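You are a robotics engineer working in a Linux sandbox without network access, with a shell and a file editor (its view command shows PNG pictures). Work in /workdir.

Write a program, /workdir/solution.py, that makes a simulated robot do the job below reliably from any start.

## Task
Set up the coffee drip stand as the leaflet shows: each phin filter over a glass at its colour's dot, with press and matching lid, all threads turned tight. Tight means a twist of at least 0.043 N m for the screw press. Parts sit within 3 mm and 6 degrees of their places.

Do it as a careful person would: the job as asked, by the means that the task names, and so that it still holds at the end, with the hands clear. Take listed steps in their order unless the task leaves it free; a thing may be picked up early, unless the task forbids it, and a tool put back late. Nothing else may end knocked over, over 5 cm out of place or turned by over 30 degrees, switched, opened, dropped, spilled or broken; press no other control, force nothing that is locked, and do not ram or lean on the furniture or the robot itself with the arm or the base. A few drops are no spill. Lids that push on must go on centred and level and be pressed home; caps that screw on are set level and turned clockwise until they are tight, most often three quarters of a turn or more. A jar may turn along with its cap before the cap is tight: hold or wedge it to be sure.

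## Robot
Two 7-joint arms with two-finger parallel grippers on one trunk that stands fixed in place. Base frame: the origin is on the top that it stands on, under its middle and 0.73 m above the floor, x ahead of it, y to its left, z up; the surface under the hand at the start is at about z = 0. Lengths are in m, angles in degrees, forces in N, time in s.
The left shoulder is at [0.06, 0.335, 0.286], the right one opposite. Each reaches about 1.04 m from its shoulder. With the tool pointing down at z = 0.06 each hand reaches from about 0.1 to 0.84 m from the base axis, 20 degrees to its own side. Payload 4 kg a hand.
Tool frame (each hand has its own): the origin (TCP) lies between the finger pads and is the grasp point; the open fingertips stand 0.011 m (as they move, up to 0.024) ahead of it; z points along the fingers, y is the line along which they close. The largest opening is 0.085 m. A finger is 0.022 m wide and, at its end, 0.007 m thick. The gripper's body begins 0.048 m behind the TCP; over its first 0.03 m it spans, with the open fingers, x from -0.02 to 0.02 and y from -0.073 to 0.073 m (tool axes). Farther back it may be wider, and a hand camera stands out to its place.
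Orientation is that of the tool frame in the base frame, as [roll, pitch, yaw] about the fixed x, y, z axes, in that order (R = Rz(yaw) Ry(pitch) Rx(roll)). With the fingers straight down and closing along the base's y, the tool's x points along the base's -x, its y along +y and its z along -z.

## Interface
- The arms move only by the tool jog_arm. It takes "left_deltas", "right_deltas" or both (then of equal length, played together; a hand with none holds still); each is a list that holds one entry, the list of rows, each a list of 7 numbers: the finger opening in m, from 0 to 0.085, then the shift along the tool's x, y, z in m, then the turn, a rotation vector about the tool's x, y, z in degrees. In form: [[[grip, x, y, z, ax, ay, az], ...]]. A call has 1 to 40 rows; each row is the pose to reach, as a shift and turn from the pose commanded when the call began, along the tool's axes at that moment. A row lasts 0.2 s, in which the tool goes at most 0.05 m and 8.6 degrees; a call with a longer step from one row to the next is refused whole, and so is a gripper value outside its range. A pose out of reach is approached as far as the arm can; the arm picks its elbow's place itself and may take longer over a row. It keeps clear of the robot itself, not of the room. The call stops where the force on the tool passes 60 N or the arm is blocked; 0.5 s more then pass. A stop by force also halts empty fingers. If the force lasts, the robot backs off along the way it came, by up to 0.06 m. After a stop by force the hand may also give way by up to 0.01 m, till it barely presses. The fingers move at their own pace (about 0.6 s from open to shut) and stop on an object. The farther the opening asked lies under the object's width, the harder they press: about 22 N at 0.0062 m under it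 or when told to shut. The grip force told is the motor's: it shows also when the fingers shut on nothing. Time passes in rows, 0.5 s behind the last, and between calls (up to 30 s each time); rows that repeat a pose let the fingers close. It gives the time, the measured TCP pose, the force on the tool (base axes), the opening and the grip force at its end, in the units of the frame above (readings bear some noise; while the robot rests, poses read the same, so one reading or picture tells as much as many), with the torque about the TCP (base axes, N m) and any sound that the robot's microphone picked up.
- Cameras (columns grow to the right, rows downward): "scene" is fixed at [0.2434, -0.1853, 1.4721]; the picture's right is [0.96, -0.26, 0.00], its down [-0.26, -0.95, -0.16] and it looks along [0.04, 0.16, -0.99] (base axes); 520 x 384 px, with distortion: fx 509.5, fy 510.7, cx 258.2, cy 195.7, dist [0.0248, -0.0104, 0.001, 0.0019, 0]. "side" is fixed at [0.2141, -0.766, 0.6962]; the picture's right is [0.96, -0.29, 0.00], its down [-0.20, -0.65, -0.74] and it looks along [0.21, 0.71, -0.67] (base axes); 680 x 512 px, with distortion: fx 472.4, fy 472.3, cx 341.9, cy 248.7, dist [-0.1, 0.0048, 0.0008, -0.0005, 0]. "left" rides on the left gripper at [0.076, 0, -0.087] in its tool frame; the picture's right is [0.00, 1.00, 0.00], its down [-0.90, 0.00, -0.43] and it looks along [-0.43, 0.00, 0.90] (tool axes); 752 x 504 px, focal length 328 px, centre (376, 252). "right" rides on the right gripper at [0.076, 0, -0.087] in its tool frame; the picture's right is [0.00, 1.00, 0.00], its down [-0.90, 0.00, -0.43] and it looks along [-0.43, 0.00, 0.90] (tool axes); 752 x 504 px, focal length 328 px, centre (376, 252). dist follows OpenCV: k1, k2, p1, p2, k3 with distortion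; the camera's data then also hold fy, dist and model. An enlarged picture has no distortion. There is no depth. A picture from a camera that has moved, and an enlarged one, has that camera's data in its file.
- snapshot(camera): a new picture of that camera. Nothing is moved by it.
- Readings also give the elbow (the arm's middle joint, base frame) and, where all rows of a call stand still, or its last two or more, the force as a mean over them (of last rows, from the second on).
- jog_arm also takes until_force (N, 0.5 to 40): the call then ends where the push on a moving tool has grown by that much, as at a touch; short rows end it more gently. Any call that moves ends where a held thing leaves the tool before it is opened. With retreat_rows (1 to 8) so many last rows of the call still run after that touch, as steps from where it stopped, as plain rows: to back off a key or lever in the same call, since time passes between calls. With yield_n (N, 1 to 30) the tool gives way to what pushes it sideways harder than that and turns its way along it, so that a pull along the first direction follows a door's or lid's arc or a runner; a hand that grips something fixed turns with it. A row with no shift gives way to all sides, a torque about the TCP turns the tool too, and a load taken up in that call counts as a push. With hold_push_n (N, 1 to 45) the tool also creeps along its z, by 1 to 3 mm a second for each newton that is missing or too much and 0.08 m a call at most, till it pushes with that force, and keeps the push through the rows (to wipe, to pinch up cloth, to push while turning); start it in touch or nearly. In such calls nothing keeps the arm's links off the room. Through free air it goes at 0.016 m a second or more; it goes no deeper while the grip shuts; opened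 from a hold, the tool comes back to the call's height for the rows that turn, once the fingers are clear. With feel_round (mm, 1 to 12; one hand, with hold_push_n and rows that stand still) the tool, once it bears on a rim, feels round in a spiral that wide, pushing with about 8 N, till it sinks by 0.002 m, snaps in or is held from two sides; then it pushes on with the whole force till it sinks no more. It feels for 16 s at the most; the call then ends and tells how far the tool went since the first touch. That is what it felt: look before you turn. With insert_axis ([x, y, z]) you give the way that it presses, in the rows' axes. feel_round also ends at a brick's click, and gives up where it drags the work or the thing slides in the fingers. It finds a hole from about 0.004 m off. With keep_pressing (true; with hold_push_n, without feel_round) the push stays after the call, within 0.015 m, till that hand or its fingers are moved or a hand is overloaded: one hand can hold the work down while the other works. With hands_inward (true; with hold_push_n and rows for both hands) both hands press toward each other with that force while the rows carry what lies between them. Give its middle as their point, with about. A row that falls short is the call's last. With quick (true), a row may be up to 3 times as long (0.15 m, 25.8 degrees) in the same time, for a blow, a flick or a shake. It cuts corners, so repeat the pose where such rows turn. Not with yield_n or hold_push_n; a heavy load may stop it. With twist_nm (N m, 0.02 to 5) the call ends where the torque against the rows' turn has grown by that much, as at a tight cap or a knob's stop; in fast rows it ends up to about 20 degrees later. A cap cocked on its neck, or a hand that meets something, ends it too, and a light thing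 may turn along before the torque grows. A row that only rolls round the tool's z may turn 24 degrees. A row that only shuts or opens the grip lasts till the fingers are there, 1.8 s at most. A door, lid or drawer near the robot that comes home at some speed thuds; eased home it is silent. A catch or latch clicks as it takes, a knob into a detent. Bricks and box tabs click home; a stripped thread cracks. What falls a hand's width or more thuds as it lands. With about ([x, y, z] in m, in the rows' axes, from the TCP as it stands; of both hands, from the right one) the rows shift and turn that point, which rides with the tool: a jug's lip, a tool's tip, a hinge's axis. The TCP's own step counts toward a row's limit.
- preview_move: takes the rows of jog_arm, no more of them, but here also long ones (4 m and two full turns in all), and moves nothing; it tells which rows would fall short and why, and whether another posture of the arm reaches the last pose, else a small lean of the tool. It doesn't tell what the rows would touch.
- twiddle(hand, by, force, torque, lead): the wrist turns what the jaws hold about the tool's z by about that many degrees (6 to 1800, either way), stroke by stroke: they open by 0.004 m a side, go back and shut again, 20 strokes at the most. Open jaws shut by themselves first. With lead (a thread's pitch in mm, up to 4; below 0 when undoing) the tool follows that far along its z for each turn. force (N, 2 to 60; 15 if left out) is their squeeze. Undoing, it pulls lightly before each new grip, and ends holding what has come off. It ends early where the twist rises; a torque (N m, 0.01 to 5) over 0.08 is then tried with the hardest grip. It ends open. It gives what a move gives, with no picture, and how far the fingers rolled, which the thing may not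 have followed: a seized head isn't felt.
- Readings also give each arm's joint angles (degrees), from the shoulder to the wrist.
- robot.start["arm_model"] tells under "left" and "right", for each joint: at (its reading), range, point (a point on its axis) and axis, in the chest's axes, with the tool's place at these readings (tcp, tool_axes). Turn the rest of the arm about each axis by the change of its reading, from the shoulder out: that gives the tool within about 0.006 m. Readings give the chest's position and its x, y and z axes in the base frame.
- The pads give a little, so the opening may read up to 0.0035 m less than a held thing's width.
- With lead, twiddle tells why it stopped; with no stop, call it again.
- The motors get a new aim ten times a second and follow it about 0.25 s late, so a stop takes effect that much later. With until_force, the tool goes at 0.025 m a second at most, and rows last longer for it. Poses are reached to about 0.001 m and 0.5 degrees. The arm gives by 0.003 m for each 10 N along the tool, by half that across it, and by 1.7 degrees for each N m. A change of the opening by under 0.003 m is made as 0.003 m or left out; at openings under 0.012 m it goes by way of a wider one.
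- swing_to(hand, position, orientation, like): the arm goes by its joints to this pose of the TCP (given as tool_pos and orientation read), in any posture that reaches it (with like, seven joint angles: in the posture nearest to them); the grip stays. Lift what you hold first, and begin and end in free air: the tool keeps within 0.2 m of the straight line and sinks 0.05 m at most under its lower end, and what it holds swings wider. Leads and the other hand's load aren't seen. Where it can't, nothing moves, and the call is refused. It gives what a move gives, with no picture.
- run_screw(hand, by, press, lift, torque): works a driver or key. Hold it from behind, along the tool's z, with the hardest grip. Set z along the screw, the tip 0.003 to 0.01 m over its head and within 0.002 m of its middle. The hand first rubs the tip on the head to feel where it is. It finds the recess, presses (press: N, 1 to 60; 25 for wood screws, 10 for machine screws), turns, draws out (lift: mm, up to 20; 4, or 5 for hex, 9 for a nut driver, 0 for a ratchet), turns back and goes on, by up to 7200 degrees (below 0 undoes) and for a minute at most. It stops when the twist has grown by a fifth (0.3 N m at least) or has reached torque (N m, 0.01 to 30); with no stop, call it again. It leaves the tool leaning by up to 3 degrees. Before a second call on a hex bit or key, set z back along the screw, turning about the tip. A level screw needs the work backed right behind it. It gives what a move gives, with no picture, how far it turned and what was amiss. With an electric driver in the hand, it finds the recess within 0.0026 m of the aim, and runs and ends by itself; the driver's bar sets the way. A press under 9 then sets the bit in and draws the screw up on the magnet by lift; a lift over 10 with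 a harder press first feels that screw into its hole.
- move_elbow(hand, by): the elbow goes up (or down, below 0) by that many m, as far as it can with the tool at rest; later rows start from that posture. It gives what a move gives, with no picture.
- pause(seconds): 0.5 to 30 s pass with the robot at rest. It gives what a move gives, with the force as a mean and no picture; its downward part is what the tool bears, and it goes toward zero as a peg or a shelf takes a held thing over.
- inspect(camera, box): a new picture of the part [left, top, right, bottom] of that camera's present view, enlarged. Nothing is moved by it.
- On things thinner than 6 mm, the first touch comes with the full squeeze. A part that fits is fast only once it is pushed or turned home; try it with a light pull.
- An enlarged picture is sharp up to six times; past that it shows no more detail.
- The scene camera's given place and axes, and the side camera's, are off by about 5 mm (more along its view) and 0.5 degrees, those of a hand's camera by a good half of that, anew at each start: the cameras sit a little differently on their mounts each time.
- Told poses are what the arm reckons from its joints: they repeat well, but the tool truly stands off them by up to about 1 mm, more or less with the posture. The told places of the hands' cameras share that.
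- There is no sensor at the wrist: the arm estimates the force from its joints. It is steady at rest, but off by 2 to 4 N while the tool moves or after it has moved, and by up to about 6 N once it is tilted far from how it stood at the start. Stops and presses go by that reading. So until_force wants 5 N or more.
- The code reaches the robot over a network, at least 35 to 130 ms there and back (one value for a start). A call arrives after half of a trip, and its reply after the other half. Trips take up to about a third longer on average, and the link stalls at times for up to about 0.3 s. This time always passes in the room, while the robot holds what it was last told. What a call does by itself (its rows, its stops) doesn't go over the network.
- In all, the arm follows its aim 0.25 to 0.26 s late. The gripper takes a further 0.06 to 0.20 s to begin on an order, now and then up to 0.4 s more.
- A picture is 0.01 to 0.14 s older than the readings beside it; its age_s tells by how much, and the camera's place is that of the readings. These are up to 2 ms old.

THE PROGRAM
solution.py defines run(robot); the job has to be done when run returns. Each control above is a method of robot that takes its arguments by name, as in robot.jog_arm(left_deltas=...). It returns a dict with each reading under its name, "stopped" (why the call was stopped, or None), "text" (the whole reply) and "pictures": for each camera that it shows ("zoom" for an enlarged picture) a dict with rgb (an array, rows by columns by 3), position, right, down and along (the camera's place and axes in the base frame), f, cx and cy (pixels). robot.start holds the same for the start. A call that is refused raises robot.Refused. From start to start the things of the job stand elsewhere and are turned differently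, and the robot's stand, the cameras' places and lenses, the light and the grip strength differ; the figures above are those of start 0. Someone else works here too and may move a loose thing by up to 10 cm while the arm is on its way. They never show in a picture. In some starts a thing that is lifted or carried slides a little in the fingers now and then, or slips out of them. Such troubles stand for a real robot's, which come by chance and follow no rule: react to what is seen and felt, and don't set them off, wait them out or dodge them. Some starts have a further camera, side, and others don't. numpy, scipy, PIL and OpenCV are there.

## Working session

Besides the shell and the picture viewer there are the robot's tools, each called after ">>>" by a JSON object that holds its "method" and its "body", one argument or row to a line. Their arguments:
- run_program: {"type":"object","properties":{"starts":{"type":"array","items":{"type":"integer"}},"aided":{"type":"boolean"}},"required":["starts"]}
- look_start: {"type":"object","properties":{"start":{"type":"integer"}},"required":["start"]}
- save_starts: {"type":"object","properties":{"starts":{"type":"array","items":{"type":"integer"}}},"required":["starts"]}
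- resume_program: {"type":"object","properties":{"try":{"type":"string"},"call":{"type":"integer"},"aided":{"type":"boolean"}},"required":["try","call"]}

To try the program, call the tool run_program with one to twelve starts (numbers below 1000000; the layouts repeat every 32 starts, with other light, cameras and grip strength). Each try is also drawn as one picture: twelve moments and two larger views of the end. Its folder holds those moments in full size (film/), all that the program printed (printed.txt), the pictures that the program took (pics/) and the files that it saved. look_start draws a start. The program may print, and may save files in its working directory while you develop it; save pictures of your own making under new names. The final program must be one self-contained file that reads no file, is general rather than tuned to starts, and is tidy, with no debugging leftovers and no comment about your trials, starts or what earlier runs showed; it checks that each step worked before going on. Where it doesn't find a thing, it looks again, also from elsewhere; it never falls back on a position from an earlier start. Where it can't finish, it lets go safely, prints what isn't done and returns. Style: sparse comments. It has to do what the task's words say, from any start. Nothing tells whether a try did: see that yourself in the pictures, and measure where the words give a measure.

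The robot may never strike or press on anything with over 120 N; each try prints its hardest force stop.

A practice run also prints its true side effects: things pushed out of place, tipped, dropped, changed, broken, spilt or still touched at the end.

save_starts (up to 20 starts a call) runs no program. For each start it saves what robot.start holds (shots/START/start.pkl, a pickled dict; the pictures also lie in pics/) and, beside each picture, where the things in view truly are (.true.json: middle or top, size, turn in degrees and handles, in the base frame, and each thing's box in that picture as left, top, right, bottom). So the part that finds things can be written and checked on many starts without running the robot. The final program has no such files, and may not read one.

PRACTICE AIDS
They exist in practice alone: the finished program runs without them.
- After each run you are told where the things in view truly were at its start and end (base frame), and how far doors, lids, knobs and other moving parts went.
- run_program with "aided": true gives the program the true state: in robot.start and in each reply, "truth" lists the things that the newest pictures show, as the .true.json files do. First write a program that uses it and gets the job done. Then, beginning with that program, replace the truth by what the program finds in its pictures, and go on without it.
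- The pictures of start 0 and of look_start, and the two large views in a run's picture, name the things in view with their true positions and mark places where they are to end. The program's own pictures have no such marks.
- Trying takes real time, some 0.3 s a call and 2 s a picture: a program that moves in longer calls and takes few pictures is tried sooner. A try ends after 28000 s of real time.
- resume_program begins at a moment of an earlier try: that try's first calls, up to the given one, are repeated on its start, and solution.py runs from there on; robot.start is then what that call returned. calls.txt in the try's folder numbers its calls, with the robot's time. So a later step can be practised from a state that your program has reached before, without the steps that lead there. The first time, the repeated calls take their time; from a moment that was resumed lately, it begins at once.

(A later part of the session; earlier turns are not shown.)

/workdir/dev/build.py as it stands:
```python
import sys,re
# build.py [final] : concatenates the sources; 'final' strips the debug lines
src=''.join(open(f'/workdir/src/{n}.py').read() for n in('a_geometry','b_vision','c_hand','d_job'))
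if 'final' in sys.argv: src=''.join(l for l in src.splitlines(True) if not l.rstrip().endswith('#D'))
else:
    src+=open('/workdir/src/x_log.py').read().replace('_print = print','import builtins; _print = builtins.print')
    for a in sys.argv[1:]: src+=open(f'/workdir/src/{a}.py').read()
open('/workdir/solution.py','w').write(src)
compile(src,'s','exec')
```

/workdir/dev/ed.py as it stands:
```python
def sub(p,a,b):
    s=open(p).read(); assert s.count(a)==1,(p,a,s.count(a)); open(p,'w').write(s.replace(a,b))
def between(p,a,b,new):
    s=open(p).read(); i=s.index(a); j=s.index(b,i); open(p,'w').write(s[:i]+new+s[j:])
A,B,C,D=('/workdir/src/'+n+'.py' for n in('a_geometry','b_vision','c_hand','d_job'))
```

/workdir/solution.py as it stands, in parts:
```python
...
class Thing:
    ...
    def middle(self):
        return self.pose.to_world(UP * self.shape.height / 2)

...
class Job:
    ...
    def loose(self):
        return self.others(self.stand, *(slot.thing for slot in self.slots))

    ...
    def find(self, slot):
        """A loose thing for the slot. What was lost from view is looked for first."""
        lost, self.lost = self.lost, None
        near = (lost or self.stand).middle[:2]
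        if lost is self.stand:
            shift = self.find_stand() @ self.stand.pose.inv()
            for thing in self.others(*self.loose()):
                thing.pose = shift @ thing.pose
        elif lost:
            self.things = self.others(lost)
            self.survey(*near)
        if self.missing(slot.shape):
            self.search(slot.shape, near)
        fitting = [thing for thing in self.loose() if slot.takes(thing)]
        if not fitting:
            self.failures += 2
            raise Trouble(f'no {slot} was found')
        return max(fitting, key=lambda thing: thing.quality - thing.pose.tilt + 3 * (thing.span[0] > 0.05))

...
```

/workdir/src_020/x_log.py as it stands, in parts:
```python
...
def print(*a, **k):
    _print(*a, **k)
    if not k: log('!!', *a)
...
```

```bash
cd /workdir; sed -n 290,560p src/d_job.py; cat src/x_log.py
```

```text
        return room

    def best_turn(self, hand, pose, grasp, thing, opening):
        """The cost of the best way to turn a grasp about a thing at a pose, and the turn."""
        def strain(turned):
            tool = pose @ turned @ grasp
            return (hand.roll(tool) / 2) ** 2 + 3 * np.arccos(min(-tool.axis[2], 1)) + 6 * abs(tool.R[2, 1])

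        best = np.inf, None
        for turned in sorted((Pose(R=spin(a * DEG)) for a in range(0, 360, 15 if thing.shape.round else 180)), key=strain):
            tool = pose @ turned @ grasp
            if strain(turned) < best[0] and hand.reaches(tool) and hand.reaches(tool.raised(0.08)):
                room = self.room(tool, opening, thing)
                cost = strain(turned) + 4 * (1 - room / CLEAR) ** 2
                if room > 2 * MM and cost < best[0]:
                    best = cost, turned
        return best

    def fetch(self, thing, goals):
        """Picks the thing up for the best of the goals, each a cost, a place and a pose on it that may be turned.

        Returns the hand, the place and the pose on it, or None if no grasp serves. After failures the choice varies.
        """
        if thing.shape.round:
            x, y, _ = thing.pose.axis
            thing.pose = Pose(thing.pose.p, spin(np.arctan2(y, x)) @ turn([0, thing.pose.tilt, 0]))
        (width, slack, poses), options = grasps(thing), []
        for hand, grasp in product(self.hands, poses):
            take, first = self.best_turn(hand, thing.pose, grasp, thing, width + 0.024)
            take += 5 * (hand.side * thing.pose.p[1] < -0.05) + max(self.failures - 1, 0) * self.chance.random()
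            for cost, place, pose in goals if first else ():
                put, last = self.best_turn(hand, place, pose @ grasp, thing, width + 0.012)
                if last:
                    options.append((take + put + cost, hand, grasp, first, place, last @ pose))
        log('plan', thing, thing.middle / MM, int(thing.pose.tilt / DEG), sorted(f'{o[0]:.1f} {o[1].name} {Pose(R=o[2].R @ FLIP).tilt / DEG:.0f} {o[5].tilt / DEG:.0f}' for o in options)[:2])  #D
        if not options:
            return None
        _, hand, grasp, first, place, pose = min(options, key=lambda option: option[0])
        thing.pose = thing.pose @ first
        self.pick(self.use(hand), thing, grasp, width, slack)
        return hand, place, pose

    # Acting

    def pick(self, hand, thing, grasp, width, slack):
        hand.grip = min(width + 0.024, 0.085)
        above = thing.span[1] - (thing.pose @ grasp).p[2] + fingertip(width) + CLEAR
        self.travel(hand, (thing.pose @ grasp).raised(above + 0.03))
        free = freedom(3, 2, min(1 + thing.pose.tilt / DEG / 3, 5)) if thing.shape.round else freedom(4, 3, (3, 2), 2)
        if not self.refit(hand.look(thing), thing, free, 6 * MM):
            raise Trouble(f'the {thing} is no longer there', thing)
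        goal = thing.pose @ grasp
        hand.settle(goal.raised(above))
        if hand.feel(goal, 5 * MM):
            if hand.pose.p[2] > goal.p[2] + slack:
                raise Trouble(f'something is in the way of the grasp on the {thing}', thing)
            hand.move(hand.pose.raised(1.5 * MM))
        if not self.refit(hand.look(thing), thing, free / 2, 4 * MM):
            raise Trouble(f'the {thing} is not between the fingers', thing)
        hand.set_grip(0)
        log('  shut', hand.opening, (hand.pose.p - goal.p) / MM, hand.joints / DEG)  #D
        if abs(hand.opening + MM - width) > 4 * MM:
            raise Trouble(f'the grasp on the {thing} missed', thing)
        hand.take(thing)
        self.origin = thing.pose

    def release(self, hand):
        thing, hand.load = hand.load, None
        hand.set_grip(hand.opening + 0.013)
        hand.rise(max(thing.span[1], thing.span[0] + thing.shape.height) + 0.054)

    def set_down(self, hand, pose):
        goal = pose @ hand.held.inv()
        self.travel(hand, goal.raised(0.04))
        hand.feel(goal.raised(-0.02), 1.5 * MM, 6)
        log('  set down', (hand.pose.p - goal.p) / MM, hand.joints / DEG)  #D
        self.release(hand)

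    def rearrange(self, thing):
        """Takes a thing to a free spot. A toppled one is stood up, or tilted so far that it settles on its foot."""
        shape = thing.shape
        tilts = {0, 15 * DEG, 30 * DEG, (45 if shape is LID else 30) * DEG, shape.lying} if thing.toppled else {0}
        free = [spot for spot in self.spots if all(t.gap(spot) > shape.radius + CLEAR for t in self.others(thing))]
        free.sort(key=lambda spot: np.linalg.norm(spot - thing.middle))
        goals = [(8 * tilt, Pose(spot), shape.resting(np.zeros(3), tilt)) for spot, tilt in product(free[:4], tilts)]
        held = shape.round and self.fetch(thing, goals)
        if not held:
            raise Trouble(f'no grasp reaches the {thing}', thing)
        hand, place, pose = held
        self.set_down(hand, place @ pose)
        self.lost = thing

    def place(self, hand, slot, turned):
        thing, entry = hand.load, SEATS[slot.shape][1] * MM
        suspect = self.stand if slot.base is self.root else None

        def seated():
            return slot.pose @ turned @ hand.held.inv()

        # The load hides its place, so the first look is from beside it, or with the shelf held across the stand.
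        if thing.shape.round:
            (x, y, _), R = seated().to_world((-0.04, 0, 0)), seated().R
        else:
            (x, y, _), R = seated().p, spin(-np.copysign(np.pi / 2, hand.roll(seated()))) @ seated().R
        self.travel(hand, Pose((max(x, 0.02 + 2 * thing.shape.radius), y, self.level(hand)), R))
        view = hand.look()
        self.refit_load(view, hand)
        if not self.refit_support(view, slot, 3):
            raise Trouble(f'the {slot.base.thing} is not where it was', suspect)
        self.travel(hand, Pose((*seated().p[:2], hand.pose.p[2]), seated().R))
        for nudge in ((0, 0), (0, 0), (1.5, 0), (-1.5, 0), (0, 1.5), (0, -1.5)):
            hover = seated().raised(entry + CLEAR)
            if hand.feel(hover, 5 * MM, 10):
                hand.move(hand.pose.raised(CLEAR))
            view = hand.look(thing, slot.base.thing) if thing.shape.round else hand.look()
            self.refit_load(view, hand)
            self.refit_support(view, slot, 1.5)
            goal = Pose(np.r_[nudge, 0] * MM) @ seated()
            hand.settle(goal.raised(entry + 4 * MM))
            touched = hand.feel(goal.raised(-8 * MM), 1.5 * MM, 6)
            log('  down', touched, (hand.pose.p - goal.p) / MM, hand.force, hand.joints / DEG)  #D
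            if touched and hand.pose.p[2] < goal.p[2] + 3 * MM:
                return self.release(hand)
            hand.rise(goal.p[2] + entry + CLEAR)
        raise Trouble(f'the {thing} does not go into its place', suspect)

    def check(self, hand, slot, thing):
        """Looks whether the thing sits in the slot, and if so notes it there."""
        view = hand.look(thing)
        self.refit_support(view, slot, 1)
        seen = self.refit(view, thing, freedom(2, 1.5, 2, 0 if thing.shape.round else 1), 4 * MM)
        log('  sits', (slot.pose.inv() @ thing.pose).p / MM, thing.pose.tilt / DEG)  #D
        if not seen:
            raise Trouble(f'the {thing} is not in its place', thing)
        if not slot.holds(thing):
            raise Trouble(f'the {thing} does not sit right')
        if slot.shape is SHELF:
            thing.pose = Pose(thing.pose.p, self.stand.pose.R)
        thing.pose, slot.thing = thing.pose.levelled(slot.pose.p[2]), thing

    def fill(self, slot):
        for _ in range(3):
            thing = self.find(slot)
            held = not thing.toppled and self.fetch(thing, [(0, slot.pose, Pose())])
            if held:
                hand, _, turned = held
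                self.place(hand, slot, turned)
                return self.check(hand, slot, thing)
            self.rearrange(thing)
        raise Trouble(f'no grasp takes the {thing} to its place')

    def review(self, slots):
        """Looks again at parts that others were put next to."""
        for slot in slots:
            place = slot.pose.p + UP * (slot.shape.height + 0.06)
            hand = self.hand_for(place)
            hand.grip = 0.085
            self.travel(hand, hand.upright(place))
            thing, slot.thing = slot.thing, None
            self.check(hand, slot, thing)

    def stroke(self, hand, start, depth):
        """Turns the knob clockwise, pushing down by depth so that the phin holds against the twist. Returns the push."""
        off, turns = hand.pose.inv() @ start, np.arange(13) / 12
        poses = [off, off] + [off @ Pose((0, 0, depth + t * SINK), spin(t * STROKE)) for t in turns]
        rows = [np.r_[0, pose.p, 0, 0, max(k - 2, 0) / 12 * STROKE / DEG] for k, pose in enumerate(poses)]
        rows[0][0] = hand.grip
        stopped = hand.play(rows)
        push, width = hand.force[2], hand.opening
        log('  grip', hand.reply[hand.name + '_grasp_force'])  #D
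        stopped = stopped or hand.play([(0, 0, 0, -depth, 0, 0, 0)] + [(hand.grip, 0, 0, -depth, 0, 0, -t * STROKE / DEG) for t in turns])
        log('  stroke', round(depth / MM, 1), push, width, hand.force, hand.joints / DEG, (start.inv() @ hand.pose).p / MM, rotvec((start.inv() @ hand.pose).R) / DEG)  #D
        if stopped or abs(width + MM - PRESS.width) > 4 * MM:
            raise Trouble(f'the turning failed: {stopped or "the knob is not between the fingers"}')
        return push - hand.force[2]

    def screw(self, slot):
        """Runs the press down to its stop, then turns on so that the phin is dragged round with it."""
        press, phin = slot.thing, slot.base.thing
        knob, depth = PRESS.tips + fingertip(PRESS.width), 4.5 * MM
        hand = self.hand_for(press.pose.p + knob * UP)
        hand.grip = PRESS.width + 0.009
        for _ in range(5):
            self.travel(hand, hand.upright(press.pose.p + (knob + 0.03) * UP, STROKE / 2))
            view = hand.look(press, phin)
            if not self.refit_support(view, slot, 1.5):
                raise Trouble(f'the {phin} is not where it was')
            press.pose = phin.pose @ Pose((0, 0, phin.pose.to_local(press.pose.p)[2]))
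            if not self.refit(view, press, freedom(0.3, 2, 1), 4 * MM):
                raise Trouble('the press is not to be seen in its phin')
            left = phin.pose.to_local(press.pose.p)[2] - SCREWED_HOME
            log('screw', hand.name, left / MM)  #D
            home, pushes = left < 0.9 * MM, []
            for k in range(3 if home else int(np.ceil(left / SINK))):
                press.pose = phin.pose @ Pose((0, 0, SCREWED_HOME + max(left - k * SINK, 0)))
                start = hand.upright(press.pose.p + knob * UP, STROKE / 2)
                if k % 4 == 0:
                    hand.settle(start)
                pushes.append(self.stroke(hand, start, depth))
                depth = np.clip(depth + (PUSH - pushes[-1]) * 0.2 * MM, 3 * MM, 6.5 * MM)
            if home and DRAG * np.mean(pushes) > 1.4 * TIGHT:
                slot.tight = True
                return hand.move(hand.pose.raised(0.04))
        raise Trouble(f'the press in the {phin} does not get tight')

    def put_back(self, hand):
        """Takes the load back to where it was, or else lowers it where it is."""
        try:
            self.set_down(hand, self.origin)
        except Trouble as trouble:
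            print(f'While putting back: {trouble}.')
            thing, hand.load = trouble.lost or hand.load, None
            self.lost = thing or self.lost
            if thing and hand.opening > 5 * MM:
                hand.feel(hand.pose.raised(-thing.span[0]), 3 * MM)

    def recover(self, trouble):
        """Gets the hands empty and clear."""
        self.lost = trouble.lost or self.lost
        for hand in self.hands:
            if hand.load:
                self.put_back(hand)
            if not hand.parked:
                hand.set_grip(hand.opening + 0.012)
                hand.rise(0.25)

    def assemble(self, shape):
        slots = [slot for slot in self.slots if slot.shape is shape]
        for slot in slots:
            log('=====', slot)  #D
            if not slot.thing:
                self.fill(slot)
                self.failures = 0
            if not slot.done:
                self.screw(slot)
        if shape is not PRESS:
            self.review(slots[:-1])

    def persist(self, step, *arguments):
        """Tries a step until it works; false if it keeps failing."""
        self.failures = 0
        for _ in range(15):
            try:
                step(*arguments)
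                return True
            except Trouble as trouble:
                print(f'Trouble: {trouble}.')
                self.failures += 1
                self.recover(trouble)
            if self.failures > 5:
                break
        return False


def run(robot):
    job = Job(robot)
    HANDS[:] = job.hands  #D
    try:
        for hand in job.hands:
            hand.park()
        if job.persist(job.prepare):
            for shape in (GLASS, SHELF, PHIN, PRESS, LID):
                if not job.persist(job.assemble, shape):
                    break
        for hand in job.hands:
            hand.park()
    except Trouble as trouble:
        print(f'Stopped: {trouble}.')
    undone = [str(slot) for slot in job.slots if not slot.done] if job.slots else ['everything']
    print(f'Not done: {", ".join(undone)}.' if undone else 'The drip stand is set up.')


np.set_printoptions(precision=2, suppress=True, linewidth=200)
COUNT, HANDS, LOG = [0], [], open('log.txt', 'w')
def log(*a):
    print(f"{max([h.reply['t'] for h in HANDS] + [0]):.0f}", *a, file=LOG, flush=True)
_print = print
def print(*a, **k):
    _print(*a, **k)
    if not k: log('!!', *a)
import pickle
DUMP = open('fits.pkl', 'wb')
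def flat(t): return (t.shape.name, t.colour, t.pose.p, t.pose.R)
def dump(view, thing, others, free, reach, best):
    log('  refit', COUNT[0], thing, f'{best.quality:.2f}', (best.pose.p - thing.pose.p) / MM, rotvec(best.pose.R @ thing.pose.R.T) / DEG)
    pickle.dump(dict(n=COUNT[0], cam=(view.pose.p, view.pose.R), tool=(view.fingers.pose.p, view.fingers.pose.R), opening=2 * view.fingers.shape.solids[-1].low[1],
                     thing=flat(thing), best=flat(best), q=best.quality, others=[flat(t) for t in others], free=free, reach=reach), DUMP)
    DUMP.flush()
```

```bash
cd /workdir; grep -v "refit\|stroke\|  grip" runs/027_start80/log.txt | cut -c1-220 | head -70; echo; grep -h "stroke" runs/027_*/log.txt | awk '{print $4}' | sort -n | awk '{a[NR]=$1} END{print NR, a[1], a[int(NR*0.05)], a[int(NR/2)], a[int(NR*.95)], a[NR]}'; grep -h "  grip" runs/027_*/log.txt | awk '{print $3}' | sort -n | awk '{a[NR]=$1} END{print NR, a[1], a[int(NR/2)], a[NR]}'
```

```text
24 stand [(np.float32(0.9166841), array([0.25, 0.05, 0.  ])), (np.float32(0.90112305), array([0.25, 0.05, 0.  ]))]
39 calibrate left 0.85401344 [-0.38 -2.53  2.31] [ 0.18  0.16 -0.11] [253.2   51.31   0.  ]
47 survey 0.35 0.35 ['red phin 0.80 [462 302   5] 0', 'gold phin 0.82 [354 302   4] 1', 'blue phin 0.85 [247 302   5] 0', 'red lid 0.83 [247 433   3] 0', 'blue lid 0.98 [355 432   4] 0', 'gold lid 1.00 [462 432   5] 1']
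78 calibrate right 0.8320668 [-0.9  -1.45  6.7 ] [-0.28  0.2   0.17] [253.68  51.24   0.  ]
84 survey 0.33 -0.28 ['red phin 0.80 [462 302   5] 0', 'gold phin 0.82 [354 302   4] 1', 'blue phin 0.85 [247 302   5] 0', 'red lid 0.83 [247 433   3] 0', 'blue lid 0.98 [355 432   4] 0', 'gold lid 1.00 [462 432   5] 1',
84 ===== glass at the gold dot
84 plan glass [ 455.14 -204.75   39.07] 0 ['0.1 right 0 0', '0.9 right 8 0']
101   shut 0.0562 [-0.39 -0.4  -0.57] [ 37.2  36.1  28.4 112.5 -27.1  37.9  26.2]
116   down True [-0.25  0.03 -0.5 ] [-2.  -1.8  1.4] [ 72.9  42.1  13.8  92.4 -12.7  47.3  18.4]
118   sits [ 0.28 -0.3  -0.63] 0.4348538532030059
118 ===== glass at the red dot
118 plan glass [ 254.19 -204.66   39.8 ] 0 ['0.8 right 8 0', '1.5 right 15 0']
127   shut 0.0569 [0.67 0.62 0.33] [ 51.5  24.9  23.7 137.8 -19.   28.1  23.7]
142   down True [-0.31 -0.34 -0.5 ] [0.3 0.4 1.5] [ 72.9  39.1  16.5 100.4 -14.1  50.7   7.8]
144   sits [ 0.52  0.13 -0.74] 0.3686259292834492
144 ===== glass at the blue dot
144 plan glass [ 354.25 -204.37   36.86] 1 ['0.1 right 0 0', '1.0 right 8 0']
154   shut 0.0566 [ 0.32  0.43 -0.04] [ 42.3  28.1  26.2 129.7 -28.   27.2  15.3]
169   down True [-0.13  0.35 -0.69] [-2.1 -0.5  1.7] [ 70.6  28.2  14.  123.6 -15.   29.7  12.1]
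171   sits [-0.62 -0.28 -0.66] 0.31036840435595153
173   sits [ 0.31 -0.24 -0.42] 0.31989861604481923
174   sits [ 0.62  0.06 -0.69] 0.22196102984211613
174 ===== shelf
174 plan shelf [ 293.5  -423.39   18.22] 3 ['0.6 right 0 0', '1.3 right 8 0']
185   shut 0.0562 [0.27 0.48 0.31] [ -2.1  31.5  29.7 141.9 -56.5  20.4  90.9]
201   down True [-0.01 -0.4  -1.18] [-2.3  0.2  1.8] [ 75.7  30.5  17.6 106.1 -11.3  45.6  20. ]
203   sits [-0.19  0.31 -1.8 ] 0.18012939808669037
203 ===== phin at the gold dot
203 plan gold phin [355.06 302.73  35.77] 0 ['0.1 left 0 0', '0.9 left 8 0']
220   shut 0.0542 [-0.03 -0.34  0.17] [ -9.8  28.6 -18.6 133.   23.5  21.3 -37.5]
230   down True [ 0.16  0.07 -0.99] [0.9 1.4 1.2] [  4.   18.4 -46.9 125.7  19.5  43.  -16.5]
232   sits [-0.55  0.16 -0.56] 0.2589269706494318
232 ===== phin at the red dot
232 plan red phin [462.19 302.6   36.69] 0 ['0.1 left 0 0', '0.9 left 8 0']
242   shut 0.055 [ 0.05 -0.18  0.3 ] [-12.3  37.1 -22.  113.1  22.6  34.3 -26.3]
256   down True [-0.26  0.39 -1.11] [2.  0.2 0.8] [ 15.4  22.2 -50.4 118.   22.4  48.6 -15.7]
258   sits [-0.87 -0.26 -0.6 ] 0.33231470366775623
258 ===== phin at the blue dot
258 plan blue phin [247.92 302.88  36.26] 0 ['1.6 left 15 0', '2.3 left 22 0']
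266   shut 0.055 [ 0.6  -0.05  0.04] [-12.1  30.2 -24.5 137.9  20.4  30.8 -25.6]
281   down True [-0.29  0.45 -0.7 ] [2.6 0.4 1.7] [ 34.1  42.6 -50.   94.4  28.3  73.3 -29.5]
283   sits [ 0.21 -0.27 -0.4 ] 0.26708218247544274
285   sits [ 0.39  0.53 -0.6 ] 0.2612378234771394
286   sits [-0.18  0.31 -0.48] 0.33319347734668503
286 ===== press at the gold dot
289 found press 0.26 [ 214.14 -397.67   21.02] 107
322 found press 0.39 [232.72 -20.5  178.47] 6
322 found press 0.36 [485.01 489.29  23.29] 103
322 found press 0.35 [209.26 498.15  16.43] 101
322 found press 0.34 [209.56 495.33  18.34] 101
322 found press 0.32 [626.3   67.96  17.23] 103
322 found press 0.39 [454.5  402.82  25.64] 170
322 found press 0.38 [250.59  36.88 192.01] 30
361 found press 0.35 [ 238.12 -102.35   32.39] 178
361 found press 0.17 [ 141.87 -178.67   25.77] 130
394 found press 0.39 [249.59  50.48 190.56] 8
394 found press 0.30 [ 625.12 -311.22   19.88] 109
394 found press 0.31 [ 625.45 -368.25   22.38] 109
394 found press 0.32 [ 499.65 -480.08   16.5 ] 106
394 found press 0.53 [228.92  -4.65 197.64] 29
394 found press 0.49 [228.53  -4.34 197.24] 31
394 found press 0.33 [ 233.91 -238.71  191.67] 33
394 found press 0.34 [ 616.   -336.96   24.71] 121
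436 found press 0.25 [ 53.74 598.27  17.85] 103
436 found press 0.46 [282.54 359.8  132.57] 22
436 found press 0.43 [356.69 360.37 134.41] 23
436 found press 0.50 [354.55 355.02 139.24] 20
436 found press 0.27 [ 68.97 579.04  23.46] 124
476 found press 0.32 [260.87 131.71 183.11] 4
476 found press 0.43 [246.55 332.17 140.13] 29

335 4.2 5.9 8.4 11.3 13.0
335 23.3 29.2 43.5
```

```bash
cd /workdir; grep "screw\|stroke" runs/027_start80/log.txt | cut -c1-120 | head -60; python3 dev/t27.py 027 2>&1 | tail -40
```

```text
617 screw right 4.404791640015681
631   stroke 4.5 7.9 0.0179 [-1.3 -0.2  1.5] [ 28.6  55.  -77.   82.8  53.6  83.4 100.2] [-0.48  0.06  0.66] [-0.2  -0.2
641   stroke 5.0 8.2 0.0172 [-0.1  0.7  0.3] [ 29.1  55.  -76.7  82.6  53.5  83.6 100.1] [0.83 0.78 0.94] [ 0.2  -0.1  -
651   stroke 5.2 9.6 0.0175 [-0.5  0.   0.1] [ 28.7  55.1 -76.9  82.8  53.6  83.6 100.4] [-0.51 -0.84  0.52] [ 0.1  -0.1
661   stroke 5.1 8.5 0.0179 [-0.5 -0.7  0.9] [ 28.4  57.2 -80.1  82.8  56.2  85.6  98.5] [0.47 0.61 0.4 ] [-0.   -0.1  -
674   stroke 5.4 9.7 0.0175 [-1.  -0.1  1.5] [ 28.9  55.4 -76.7  82.5  53.5  83.7 100.6] [ 0.36 -0.32  0.88] [ 0.2   0.3
685   stroke 5.6 10.8 0.0175 [-0.5  0.1  0.4] [ 28.3  57.5 -80.1  82.5  56.1  85.8  98.8] [-0.5  -0.61  0.36] [ 0.    0.
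695   stroke 5.3 10.8 0.0179 [-0.5 -0.3  1.1] [ 28.6  55.6 -77.1  82.8  53.8  83.4 100.2] [ 0.14 -0.09  0.74] [-0.2   0.
705   stroke 5.2 9.8 0.0179 [-0.5  0.8  1. ] [ 29.2  53.6 -73.7  82.7  51.2  81.4 101.8] [-0.7   0.29  0.12] [-0.1   0.2
706 screw right -0.4703422814437211
720   stroke 5.2 10.6 0.0175 [-1.5  0.6  1.5] [ 28.7  55.7 -76.9  82.6  53.6  83.5 100.2] [ 0.02 -0.59  0.86] [ 0.    0.
730   stroke 5.2 10.0 0.0175 [-1.8 -0.6  0.3] [ 29.3  53.6 -73.6  82.8  51.3  81.3 101.2] [-0.31  0.36  0.86] [-0.    0.
740   stroke 5.0 9.4 0.0175 [-0.2  0.8  0.2] [ 29.1  53.7 -73.9  83.   51.5  81.1 101.2] [-0.19  0.09  0.96] [-0.2   0. 
777 screw right 4.550084443140738
788   stroke 4.5 6.0 0.0179 [-1.1  0.4  1.1] [ 18.5  54.7 -87.8  98.4  55.3  83.3  89.9] [-0.16  0.79  0.01] [-0.1  -0.1
798   stroke 5.3 9.4 0.0175 [-0.4 -0.3  0.7] [ 18.6  58.1 -91.7  98.6  58.3  86.9  87.1] [-0.23 -0.55  0.69] [ 0.1  -0.1
808   stroke 5.4 10.1 0.0175 [ 0.5 -0.2  1.8] [ 18.7  56.7 -89.7  98.3  56.9  85.3  88.4] [-0.28  0.08  0.27] [ 0.1   0.
818   stroke 5.5 9.0 0.0179 [-0.1 -0.5  0.7] [ 18.4  56.6 -89.4  98.6  56.7  84.7  88.3] [ 0.19 -0.26  1.25] [-0.1   0.2
831   stroke 5.7 8.6 0.0179 [-1.4 -0.6  1. ] [ 18.6  60.2 -93.6  98.5  59.7  88.7  86. ] [-0.38  0.04  0.63] [-0.2   0.4
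841   stroke 5.9 8.0 0.0172 [-1.2 -0.4  0.4] [ 18.3  56.4 -89.1  98.6  56.5  84.2  88.9] [-0.06  0.07  0.91] [-0.2   0.3
850   stroke 6.2 10.5 0.0175 [-1.4 -0.6  1. ] [ 18.4  58.6 -91.7  98.9  58.7  86.7  87.1] [-0.51 -0.89  0.49] [-0.1   0.
860   stroke 6.1 9.3 0.0175 [-1.4 -0.2  0.9] [ 18.4  58.4 -91.2  98.7  58.2  86.2  87.2] [0.21 0.19 0.67] [-0.2   0.4  -
861 screw right -0.30442217202143046
874   stroke 6.2 9.6 0.0175 [-2.2 -0.7  0.9] [ 18.5  58.  -91.1  99.2  58.4  85.8  86.8] [-0.77  0.89  0.26] [-0.4 -0.2 
884   stroke 6.3 11.2 0.0175 [-0.5 -0.5  1.7] [ 18.   56.4 -89.5  99.9  57.1  83.6  87.6] [ 1.03 -0.72  0.86] [-0.5 -0.3
894   stroke 6.2 8.4 0.0175 [-1.   0.   1.8] [ 18.4  59.9 -93.4  99.3  59.8  87.7  85.3] [-0.36  0.2   0.16] [-0.5 -0.  
930 screw right 4.430863020240664
943   stroke 4.5 8.8 0.0175 [-0.5 -0.7  1.2] [   9.6   58.4 -101.7  113.    57.    87.    76.7] [-0.74  0.4   0.19] [-0.
953   stroke 4.8 8.9 0.0175 [-1.1 -1.1  1.6] [   9.4   59.1 -102.2  113.2   57.3   87.3   76.5] [ 0.01 -0.38  0.57] [-0.
962   stroke 5.1 7.0 0.0175 [-2.  -0.8  0.9] [   9.7   58.9 -102.1  113.4   57.4   87.3   76.1] [ 0.25 -0.17  0.65] [-0.
972   stroke 5.7 8.3 0.0175 [-0.9  0.2  1.7] [   9.9   59.4 -102.2  113.2   57.5   87.7   75.8] [0.06 0.29 0.83] [-0.4  
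985   stroke 6.2 7.7 0.0175 [-0.4  0.6  0.9] [  10.    59.5 -102.1  113.    57.6   87.9   76. ] [-0.77 -0.04  0.11] [-0.
995   stroke 6.5 7.2 0.0179 [-1.4 -0.3  1.2] [  10.1   59.8 -102.2  113.1   57.7   88.    75.7] [0.04 0.07 0.69] [-0.3  
1004   stroke 6.5 10.4 0.0175 [-0.4 -0.5  0.8] [  10.    59.7 -102.1  113.2   57.8   87.8   75.7] [-0.03 -0.28  0.37] [-
1014   stroke 6.4 11.8 0.0172 [0.3 0.2 0.8] [  10.6   61.2 -103.3  113.2   58.6   89.5   74.4] [-0.07  0.35  0.75] [-0.2
1015 screw right -0.6147996426023074
1028   stroke 6.0 7.7 0.0179 [-0.5  0.8  0.5] [  10.9   61.5 -103.4  113.2   58.6   89.8   74.5] [-0.07 -0.01  0.96] [-0
1038   stroke 6.3 5.7 0.0172 [-1.3  0.   0.5] [  8.2  50.  -92.6 112.9  51.2  77.3  84.5] [-0.05  0.21  0.66] [-0.1   0.
1047   stroke 6.5 8.0 0.0179 [-0.2 -0.2  1. ] [  8.3  51.3 -94.2 113.2  52.4  78.6  83. ] [0.3  0.14 0.26] [-0.2   0.1  
1049 screw right -0.29462410573755093
1061   stroke 6.5 5.2 0.0172 [-0.8  0.7  0.6] [  8.1  49.5 -92.6 113.4  51.6  76.7  84.2] [-0.42  0.6   0.46] [-0.3  -0.
1071   stroke 6.5 10.4 0.0175 [-0.4  0.1  0.5] [  10.2   59.9 -102.2  113.4   58.    88.    75.3] [-0.55 -0.42  0.76] [-
1081   stroke 6.3 8.4 0.0179 [-0.9  0.3  0.8] [  10.5   60.1 -102.3  113.3   58.1   88.3   75.1] [-0.14  0.17  0.86] [-0
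-down:press 31 med -0.04 -28.47(27/64:True) -1.17(27/80:True) -0.56(27/69:True)
-down:shelf 10 med 1.25 0.88(27/73:True) 1.02(27/77:True) 1.07(27/71:True)
-sits xy:glass 50 med -0.5 -1.2(27/64:0) -1.1(27/64:0) -1.1(27/69:0)
-sits xy:lid 50 med -0.7 -1.1(27/78:0) -1.1(27/78:0) -1.0(27/69:0)
-sits xy:phin 50 med -0.6 -1.9(27/71:0) -1.5(27/73:0) -1.5(27/75:0)
-sits xy:press 30 med -0.4 -1.2(27/71:0) -0.9(27/73:0) -0.9(27/73:0)
-sits xy:shelf 10 med -0.3 -0.9(27/69:0) -0.6(27/75:0) -0.5(27/77:0)
-sits z+:glass 50 med 0.48 -0.18(27/77:0) -0.09(27/71:0) -0.06(27/73:0)
-sits z+:lid 50 med 1.2 0.7(27/75:0) 0.71(27/64:0) 0.77(27/65:0)
-sits z+:phin 50 med 0.52 0.07(27/65:0) 0.09(27/65:0) 0.15(27/75:0)
-sits z+:press 30 med 0.19 -1.53(27/71:0) -0.53(27/73:0) -0.48(27/80:0)
-sits z+:shelf 10 med 1.77 1.41(27/69:0) 1.5(27/77:0) 1.51(27/73:0)
-tilt:glass 50 med -0.4 -0.6(27/73:0) -0.6(27/73:0) -0.6(27/73:0)
-tilt:lid 50 med -0.3 -0.4(27/64:0) -0.4(27/65:0) -0.4(27/71:0)
-tilt:phin 50 med -0.2 -0.3(27/71:0) -0.3(27/71:0) -0.3(27/80:0)
-tilt:press 30 med -0.4 -0.8(27/73:0) -0.8(27/73:0) -0.7(27/71:0)
-tilt:shelf 10 med -0.2 -0.5(27/75:0) -0.3(27/64:0) -0.3(27/67:0)
calib 21 med 0.85 0.11(27/75:0) 0.76(27/64:0) 0.77(27/69:0)
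findstand 11 med 0.92 0.88(27/64:0) 0.92(27/69:0) 0.92(27/71:0)
glass:glass 175 med 0.85 0.73(27/64:27) 0.73(27/69:33) 0.74(27/64:19)
glass:stand 110 med 0.73 0.4(27/75:38) 0.44(27/64:32) 0.48(27/77:31)
lid:lid 170 med 0.93 0.75(27/64:81) 0.75(27/65:90) 0.76(27/64:80)
lid:phin 110 med 0.74 0.43(27/64:87) 0.45(27/64:92) 0.45(27/65:92)
phin:phin 170 med 0.84 0.73(27/71:52) 0.73(27/73:52) 0.73(27/75:59)
phin:shelf 110 med 0.57 0.1(27/71:55) 0.13(27/71:47) 0.13(27/71:52)
press:phin 152 med 0.85 0.61(27/71:74) 0.65(27/71:75) 0.65(27/80:131)
press:press 213 med 0.73 0.61(27/69:74) 0.61(27/80:131) 0.62(27/75:83)
shelf:shelf 50 med 0.92 0.84(27/69:38) 0.86(27/67:35) 0.86(27/67:36)
shelf:stand 30 med 0.73 0.25(27/64:37) 0.28(27/75:44) 0.29(27/77:37)
sits z-:glass 50 med -0.45 -1.55(27/64:0) -1.17(27/67:0) -1.08(27/78:0)
sits z-:lid 50 med -1.18 -1.7(27/75:0) -1.62(27/78:0) -1.55(27/69:0)
sits z-:phin 50 med -0.52 -0.93(27/71:0) -0.84(27/78:0) -0.82(27/73:0)
sits z-:press 30 med -0.13 -1.18(27/65:0) -0.9(27/65:0) -0.9(27/67:0)
sits z-:shelf 10 med -1.69 -2.08(27/67:0) -1.99(27/78:0) -1.8(27/80:0)
survey:35 10 med 0.35 0.35(27/64:0) 0.35(27/65:0) 0.35(27/67:0)
survey:glass 31 med 0.71 0.58(27/78:0) 0.58(27/78:0) 0.6(27/69:0)
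survey:lid 60 med 0.94 0.78(27/75:0) 0.78(27/75:0) 0.79(27/65:0)
survey:phin 58 med 0.82 0.7(27/65:0) 0.7(27/65:0) 0.73(27/64:0)
survey:press 29 med 0.76 0.59(27/80:0) 0.61(27/64:0) 0.61(27/69:0)
survey:shelf 10 med 0.9 0.85(27/69:0) 0.85(27/80:0) 0.86(27/75:0)
```

```bash
cd /workdir; grep "survey" runs/027_start80/log.txt | sed -n 2p | tr "'" "\n" | grep -v "^, $"; grep -v "refit\|stroke\|  grip" runs/027_start80/log.txt | cut -c1-200 | sed -n 70,110p; ls runs/027_start80; ls runs/027_start80/pics | head -30
```

```text
84 survey 0.33 -0.28 [
red phin 0.80 [462 302   5] 0
gold phin 0.82 [354 302   4] 1
blue phin 0.85 [247 302   5] 0
red lid 0.83 [247 433   3] 0
blue lid 0.98 [355 432   4] 0
gold lid 1.00 [462 432   5] 1
shelf 0.85 [ 293 -423   12] 3
glass 0.66 [ 254 -204    3] 1
glass 0.67 [ 353 -203    0] 1
glass 0.67 [ 455 -204    3] 1
press 0.59 [ 354 -293    4] 1
press 0.61 [ 252 -291    1] 1
]
476 found press 0.43 [246.55 332.17 140.13] 29
476 found press 0.65 [266.51 123.98 201.68] 21
476 found press 0.43 [244.78 332.39 139.71] 29
518 found press 0.37 [ 217.78 -155.02   22.84] 109
518 found press 0.32 [ 190.12 -162.37   20.33] 105
518 found press 0.24 [ 201.8  -107.21   22.74] 101
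518 found press 0.40 [582.12  -3.19  29.69] 178
518 found press 0.36 [591.48  -2.8   28.22] 177
552 found press 0.82 [ 454.36 -291.7    30.45] 0
552 found press 0.44 [ 209.58 -165.47  183.6 ] 4
552 found press 0.25 [ 214.81 -405.65   17.79] 109
552 found press 0.31 [ 572.41 -513.78   18.26] 106
552 found press 0.51 [663.9  -24.34  23.05] 97
552 found press 0.51 [ 399.02 -234.48  194.8 ] 36
552 found press 0.39 [ 472.37 -487.34   39.21] 26
552 found press 0.42 [ 454.5  -270.05   23.08] 130
552 found press 0.29 [ 598.84 -336.3    25.68] 127
584 confirmed press 0.80 [ 454.58 -293.21   28.87] 0
584 plan press [ 454.58 -293.21   28.87] 0 ['0.7 right 0 0', '10.1 left 22 0']
595   shut 0.0179 [-0.07  0.04 -0.18] [-13.6  35.5 -27.5 114.1  27.8  36.7 -27.2]
611   down True [0.34 0.16 1.17] [-0.1 -0.1  2.3] [ 37.5  39.7 -47.6  85.   31.7  67.5 -32.9]
613   sits [ 0.21 -0.6   0.2 ] 0.2735426455584551
617 screw right 4.404791640015681
706 screw right -0.4703422814437211
741 ===== press at the red dot
741 plan press [ 252.83 -291.59   27.69] 1 ['11.0 left 30 0', '2.0 right 8 0']
755   shut 0.0179 [ 0.03 -0.08 -0.45] [-15.8  25.9 -33.6 141.2  28.6  27.9 -38.5]
771   down True [0.47 0.85 0.51] [-1.   0.7  1.8] [ 28.2  41.8 -60.1  90.9  33.8  76.  -37. ]
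773   sits [ 0.4  -0.7   0.48] 0.3225398097591116
777 screw right 4.550084443140738
861 screw right -0.30442217202143046
895 ===== press at the blue dot
895 plan press [ 354.85 -292.65   30.09] 1 ['0.9 right 0 0', '11.2 left 30 0']
908   shut 0.0179 [0.36 0.06 0.04] [-31.1  36.6 -53.5 130.5  51.3  38.1 -36.6]
924   down True [-0.51  0.18  0.51] [-1.8  1.1  0.4] [ 13.5  26.5 -64.8 112.8  28.7  58.3 -33.8]
926   sits [ 0.2  -0.51 -0.19] 0.4767116292928691
930 screw right 4.430863020240664
1015 screw right -0.6147996426023074
1049 screw right -0.29462410573755093
1082 ===== lid at the gold dot
1082 plan gold lid [462.   432.73  23.91] 0 ['0.9 left 0 0', '1.4 left 8 0']
calls.txt
film
film.png
fits.pkl
log.txt
pics
printed.txt
solution.py
000_left.json
000_left.png
000_right.json
000_right.png
000_scene.json
000_scene.png
000_side.json
000_side.png
008_left.json
008_left.png
011_left.json
011_left.png
014_left.json
014_left.png
016_left.json
016_left.png
018_left.json
018_left.png
021_left.json
021_left.png
023_left.json
023_left.png
026_left.json
026_left.png
028_left.json
028_left.png
034_right.json
034_right.png
036_right.json
036_right.png
```

```bash
cd /workdir; ls runs/027_start80/pics | grep png | sed -n 18,26p; python3 - <<'E'
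import cv2,glob,numpy as np
f=sorted(glob.glob('runs/027_start80/pics/*right.png'))
print(f[:10])
a=[cv2.imread(x) for x in f[6:8]]
cv2.imwrite('v/a.png',np.hstack(a))
E
```

```text
043_right.png
045_right.png
048_right.png
051_zoom.png
058_zoom.png
061_right.png
066_zoom.png
075_zoom.png
077_zoom.png
['runs/027_start80/pics/000_right.png', 'runs/027_start80/pics/034_right.png', 'runs/027_start80/pics/036_right.png', 'runs/027_start80/pics/038_right.png', 'runs/027_start80/pics/041_right.png', 'runs/027_start80/pics/043_right.png', 'runs/027_start80/pics/045_right.png', 'runs/027_start80/pics/048_right.png', 'runs/027_start80/pics/061_right.png', 'runs/027_start80/pics/084_right.png']
```

View /workdir/v/a.png

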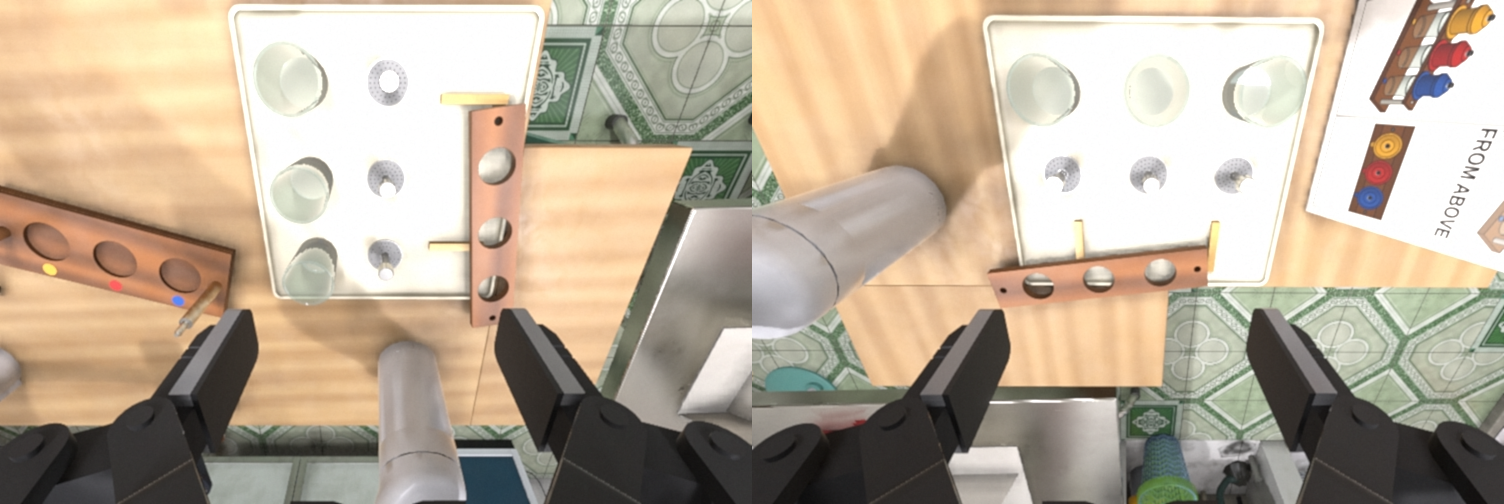

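```bash
cd /workdir; cp -r src src_027; python3 - <<'E'
import sys
sys.path.insert(0,'dev')
from ed import *
sub(D,"""        near = (lost or self.stand).middle[:2]
""","""        fellows = [thing for thing in self.loose() if thing.shape is slot.shape]
        near = (lost or (fellows + [self.stand])[0]).middle[:2]
""")
E
python3 dev/build.py final; awk 'length>120{print FILENAME": "FNR": "length}' solution.py; grep -n "log\b\|dump\|COUNT\|HANDS\|\.reply\|open(\|#" solution.py; wc solution.py
python3 - <<'E'
import ast,collections,re
s=open('/workdir/solution.py').read()
t=ast.parse(s)
defs=[]
for n in ast.walk(t):
    if isinstance(n,(ast.FunctionDef,ast.ClassDef)): defs.append(n.name)
    if isinstance(n,ast.Name) and isinstance(n.ctx,ast.Store): defs.append(n.id)
    if isinstance(n,ast.Attribute) and isinstance(n.ctx,ast.Store): defs.append(n.attr)
    if isinstance(n,ast.alias): defs.append(n.asname or n.name)
loads=collections.Counter()
for n in ast.walk(t):
    if isinstance(n,ast.Name) and isinstance(n.ctx,ast.Load): loads[n.id]+=1
    if isinstance(n,ast.Attribute) and isinstance(n.ctx,ast.Load): loads[n.attr]+=1
print('unused',sorted({d for d in defs if not loads[d]}))
import builtins
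args={a.arg for n in ast.walk(t) if isinstance(n,ast.arguments) for a in n.args+n.kwonlyargs+[x for x in (n.vararg,n.kwarg) if x]}
exc={n.name for n in ast.walk(t) if isinstance(n,ast.ExceptHandler)}
print('undefined',{n.id for n in ast.walk(t) if isinstance(n,ast.Name) and isinstance(n.ctx,ast.Load)}-set(defs)-args-exc-set(dir(builtins)))
for f in ast.walk(t):
    if isinstance(f,ast.FunctionDef):
        st={n.id for n in ast.walk(f) if isinstance(n,ast.Name) and isinstance(n.ctx,ast.Store)}|{a.arg for a in f.args.args}
        ld={n.id for n in ast.walk(f) if isinstance(n,ast.Name) and isinstance(n.ctx,ast.Load)}
        if st-ld-{'_','self'}: print(f.name,st-ld-{'_','self'})
E
```

```text
solution.py: 251: 125
solution.py: 258: 126
solution.py: 342: 121
solution.py: 415: 122
solution.py: 489: 124
solution.py: 512: 126
solution.py: 771: 121
solution.py: 890: 121
solution.py: 964: 124
solution.py: 970: 127
solution.py: 981: 123
solution.py: 1129: 121
solution.py: 1136: 138
83:# Edges are rows of a point and its tangent.
695:# How high over its support's foot each part comes to rest, and how deep it goes in on the way, in mm.
697:# The press's height at its stop; a stroke's turn, the press's descent in it and the push (N) that goes with it.
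699:# The arm can't feel so small a twist. It follows from the push: DRAG is the phin's friction, in N m per newton.
786:    # Looking
960:    # Planning
1013:    # Acting
1068:        # The load hides its place, so the first look is from beside it, or with the shelf held across the stand.
 1231  7528 59425 solution.py
unused ['_', '__matmul__', '__str__', 'run']
undefined set()
edges {'eye'}
```

```bash
cd /workdir; awk 'length>120{print FNR": "$0}' solution.py
```

```text
251: SHELF = Shape('shelf', [Block((-140, -28, 0), (140, 28, 12), [(-126, 4.7), (-80, 20.9), (0, 20.9), (80, 20.9), (126, 4.7)])],
258: PRESS = Shape('press', [Lathe([(0, 0), (22.7, 0), (22.7, 3), (5.5, 3), (5.5, 39.4), (9.1, 39.4), (9.1, 51), (8, 52), (0, 52)],
342:         maps = np.array([cv2.GaussianBlur(cv2.dilate(m.astype(np.float32), np.ones((3, 3))), (0, 0), 0.8) for m in maps])
415:     """The best places on level z, each as a score, a model's number and the place. model(place) gives its edges there."""
489:         found = [peak for z in levels for peak in scan(view, [partial(thirds, way) for way in ways], z * MM, count, wanted)]
512:             if any(other.gap(thing.middle) == 0 for other in known) or not all(v.shows(thing.middle[None])[0] for v in views):
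771:         return self.use(max(self.hands, key=lambda hand: min(hand.margin(Pose(place, FLIP)), 0.04) - 0.01 * hand.parked))
890:         thing.quality = min(fit([view], Thing(thing.shape, thing.pose), free / 6, 2 * MM, self.things) for view in views)
964:         fingers, wrist = pose.to_world(np.vstack([block.skin() for block in gripper(opening).solids])), pose.to_world(WRIST)
970:             near = np.linalg.norm(points - other.middle, axis=1) < np.hypot(other.shape.radius, other.shape.height / 2) + CLEAR
981:         for turned in sorted((Pose(R=spin(a * DEG)) for a in range(0, 360, 15 if thing.shape.round else 180)), key=strain):
1129:         """Turns the knob clockwise, pushing down by depth so that the phin holds against the twist. Returns the push."""
1136:         stopped = stopped or hand.play([(0, 0, 0, -depth, 0, 0, 0)] + [(hand.grip, 0, 0, -depth, 0, 0, -t * STROKE / DEG) for t in turns])
```

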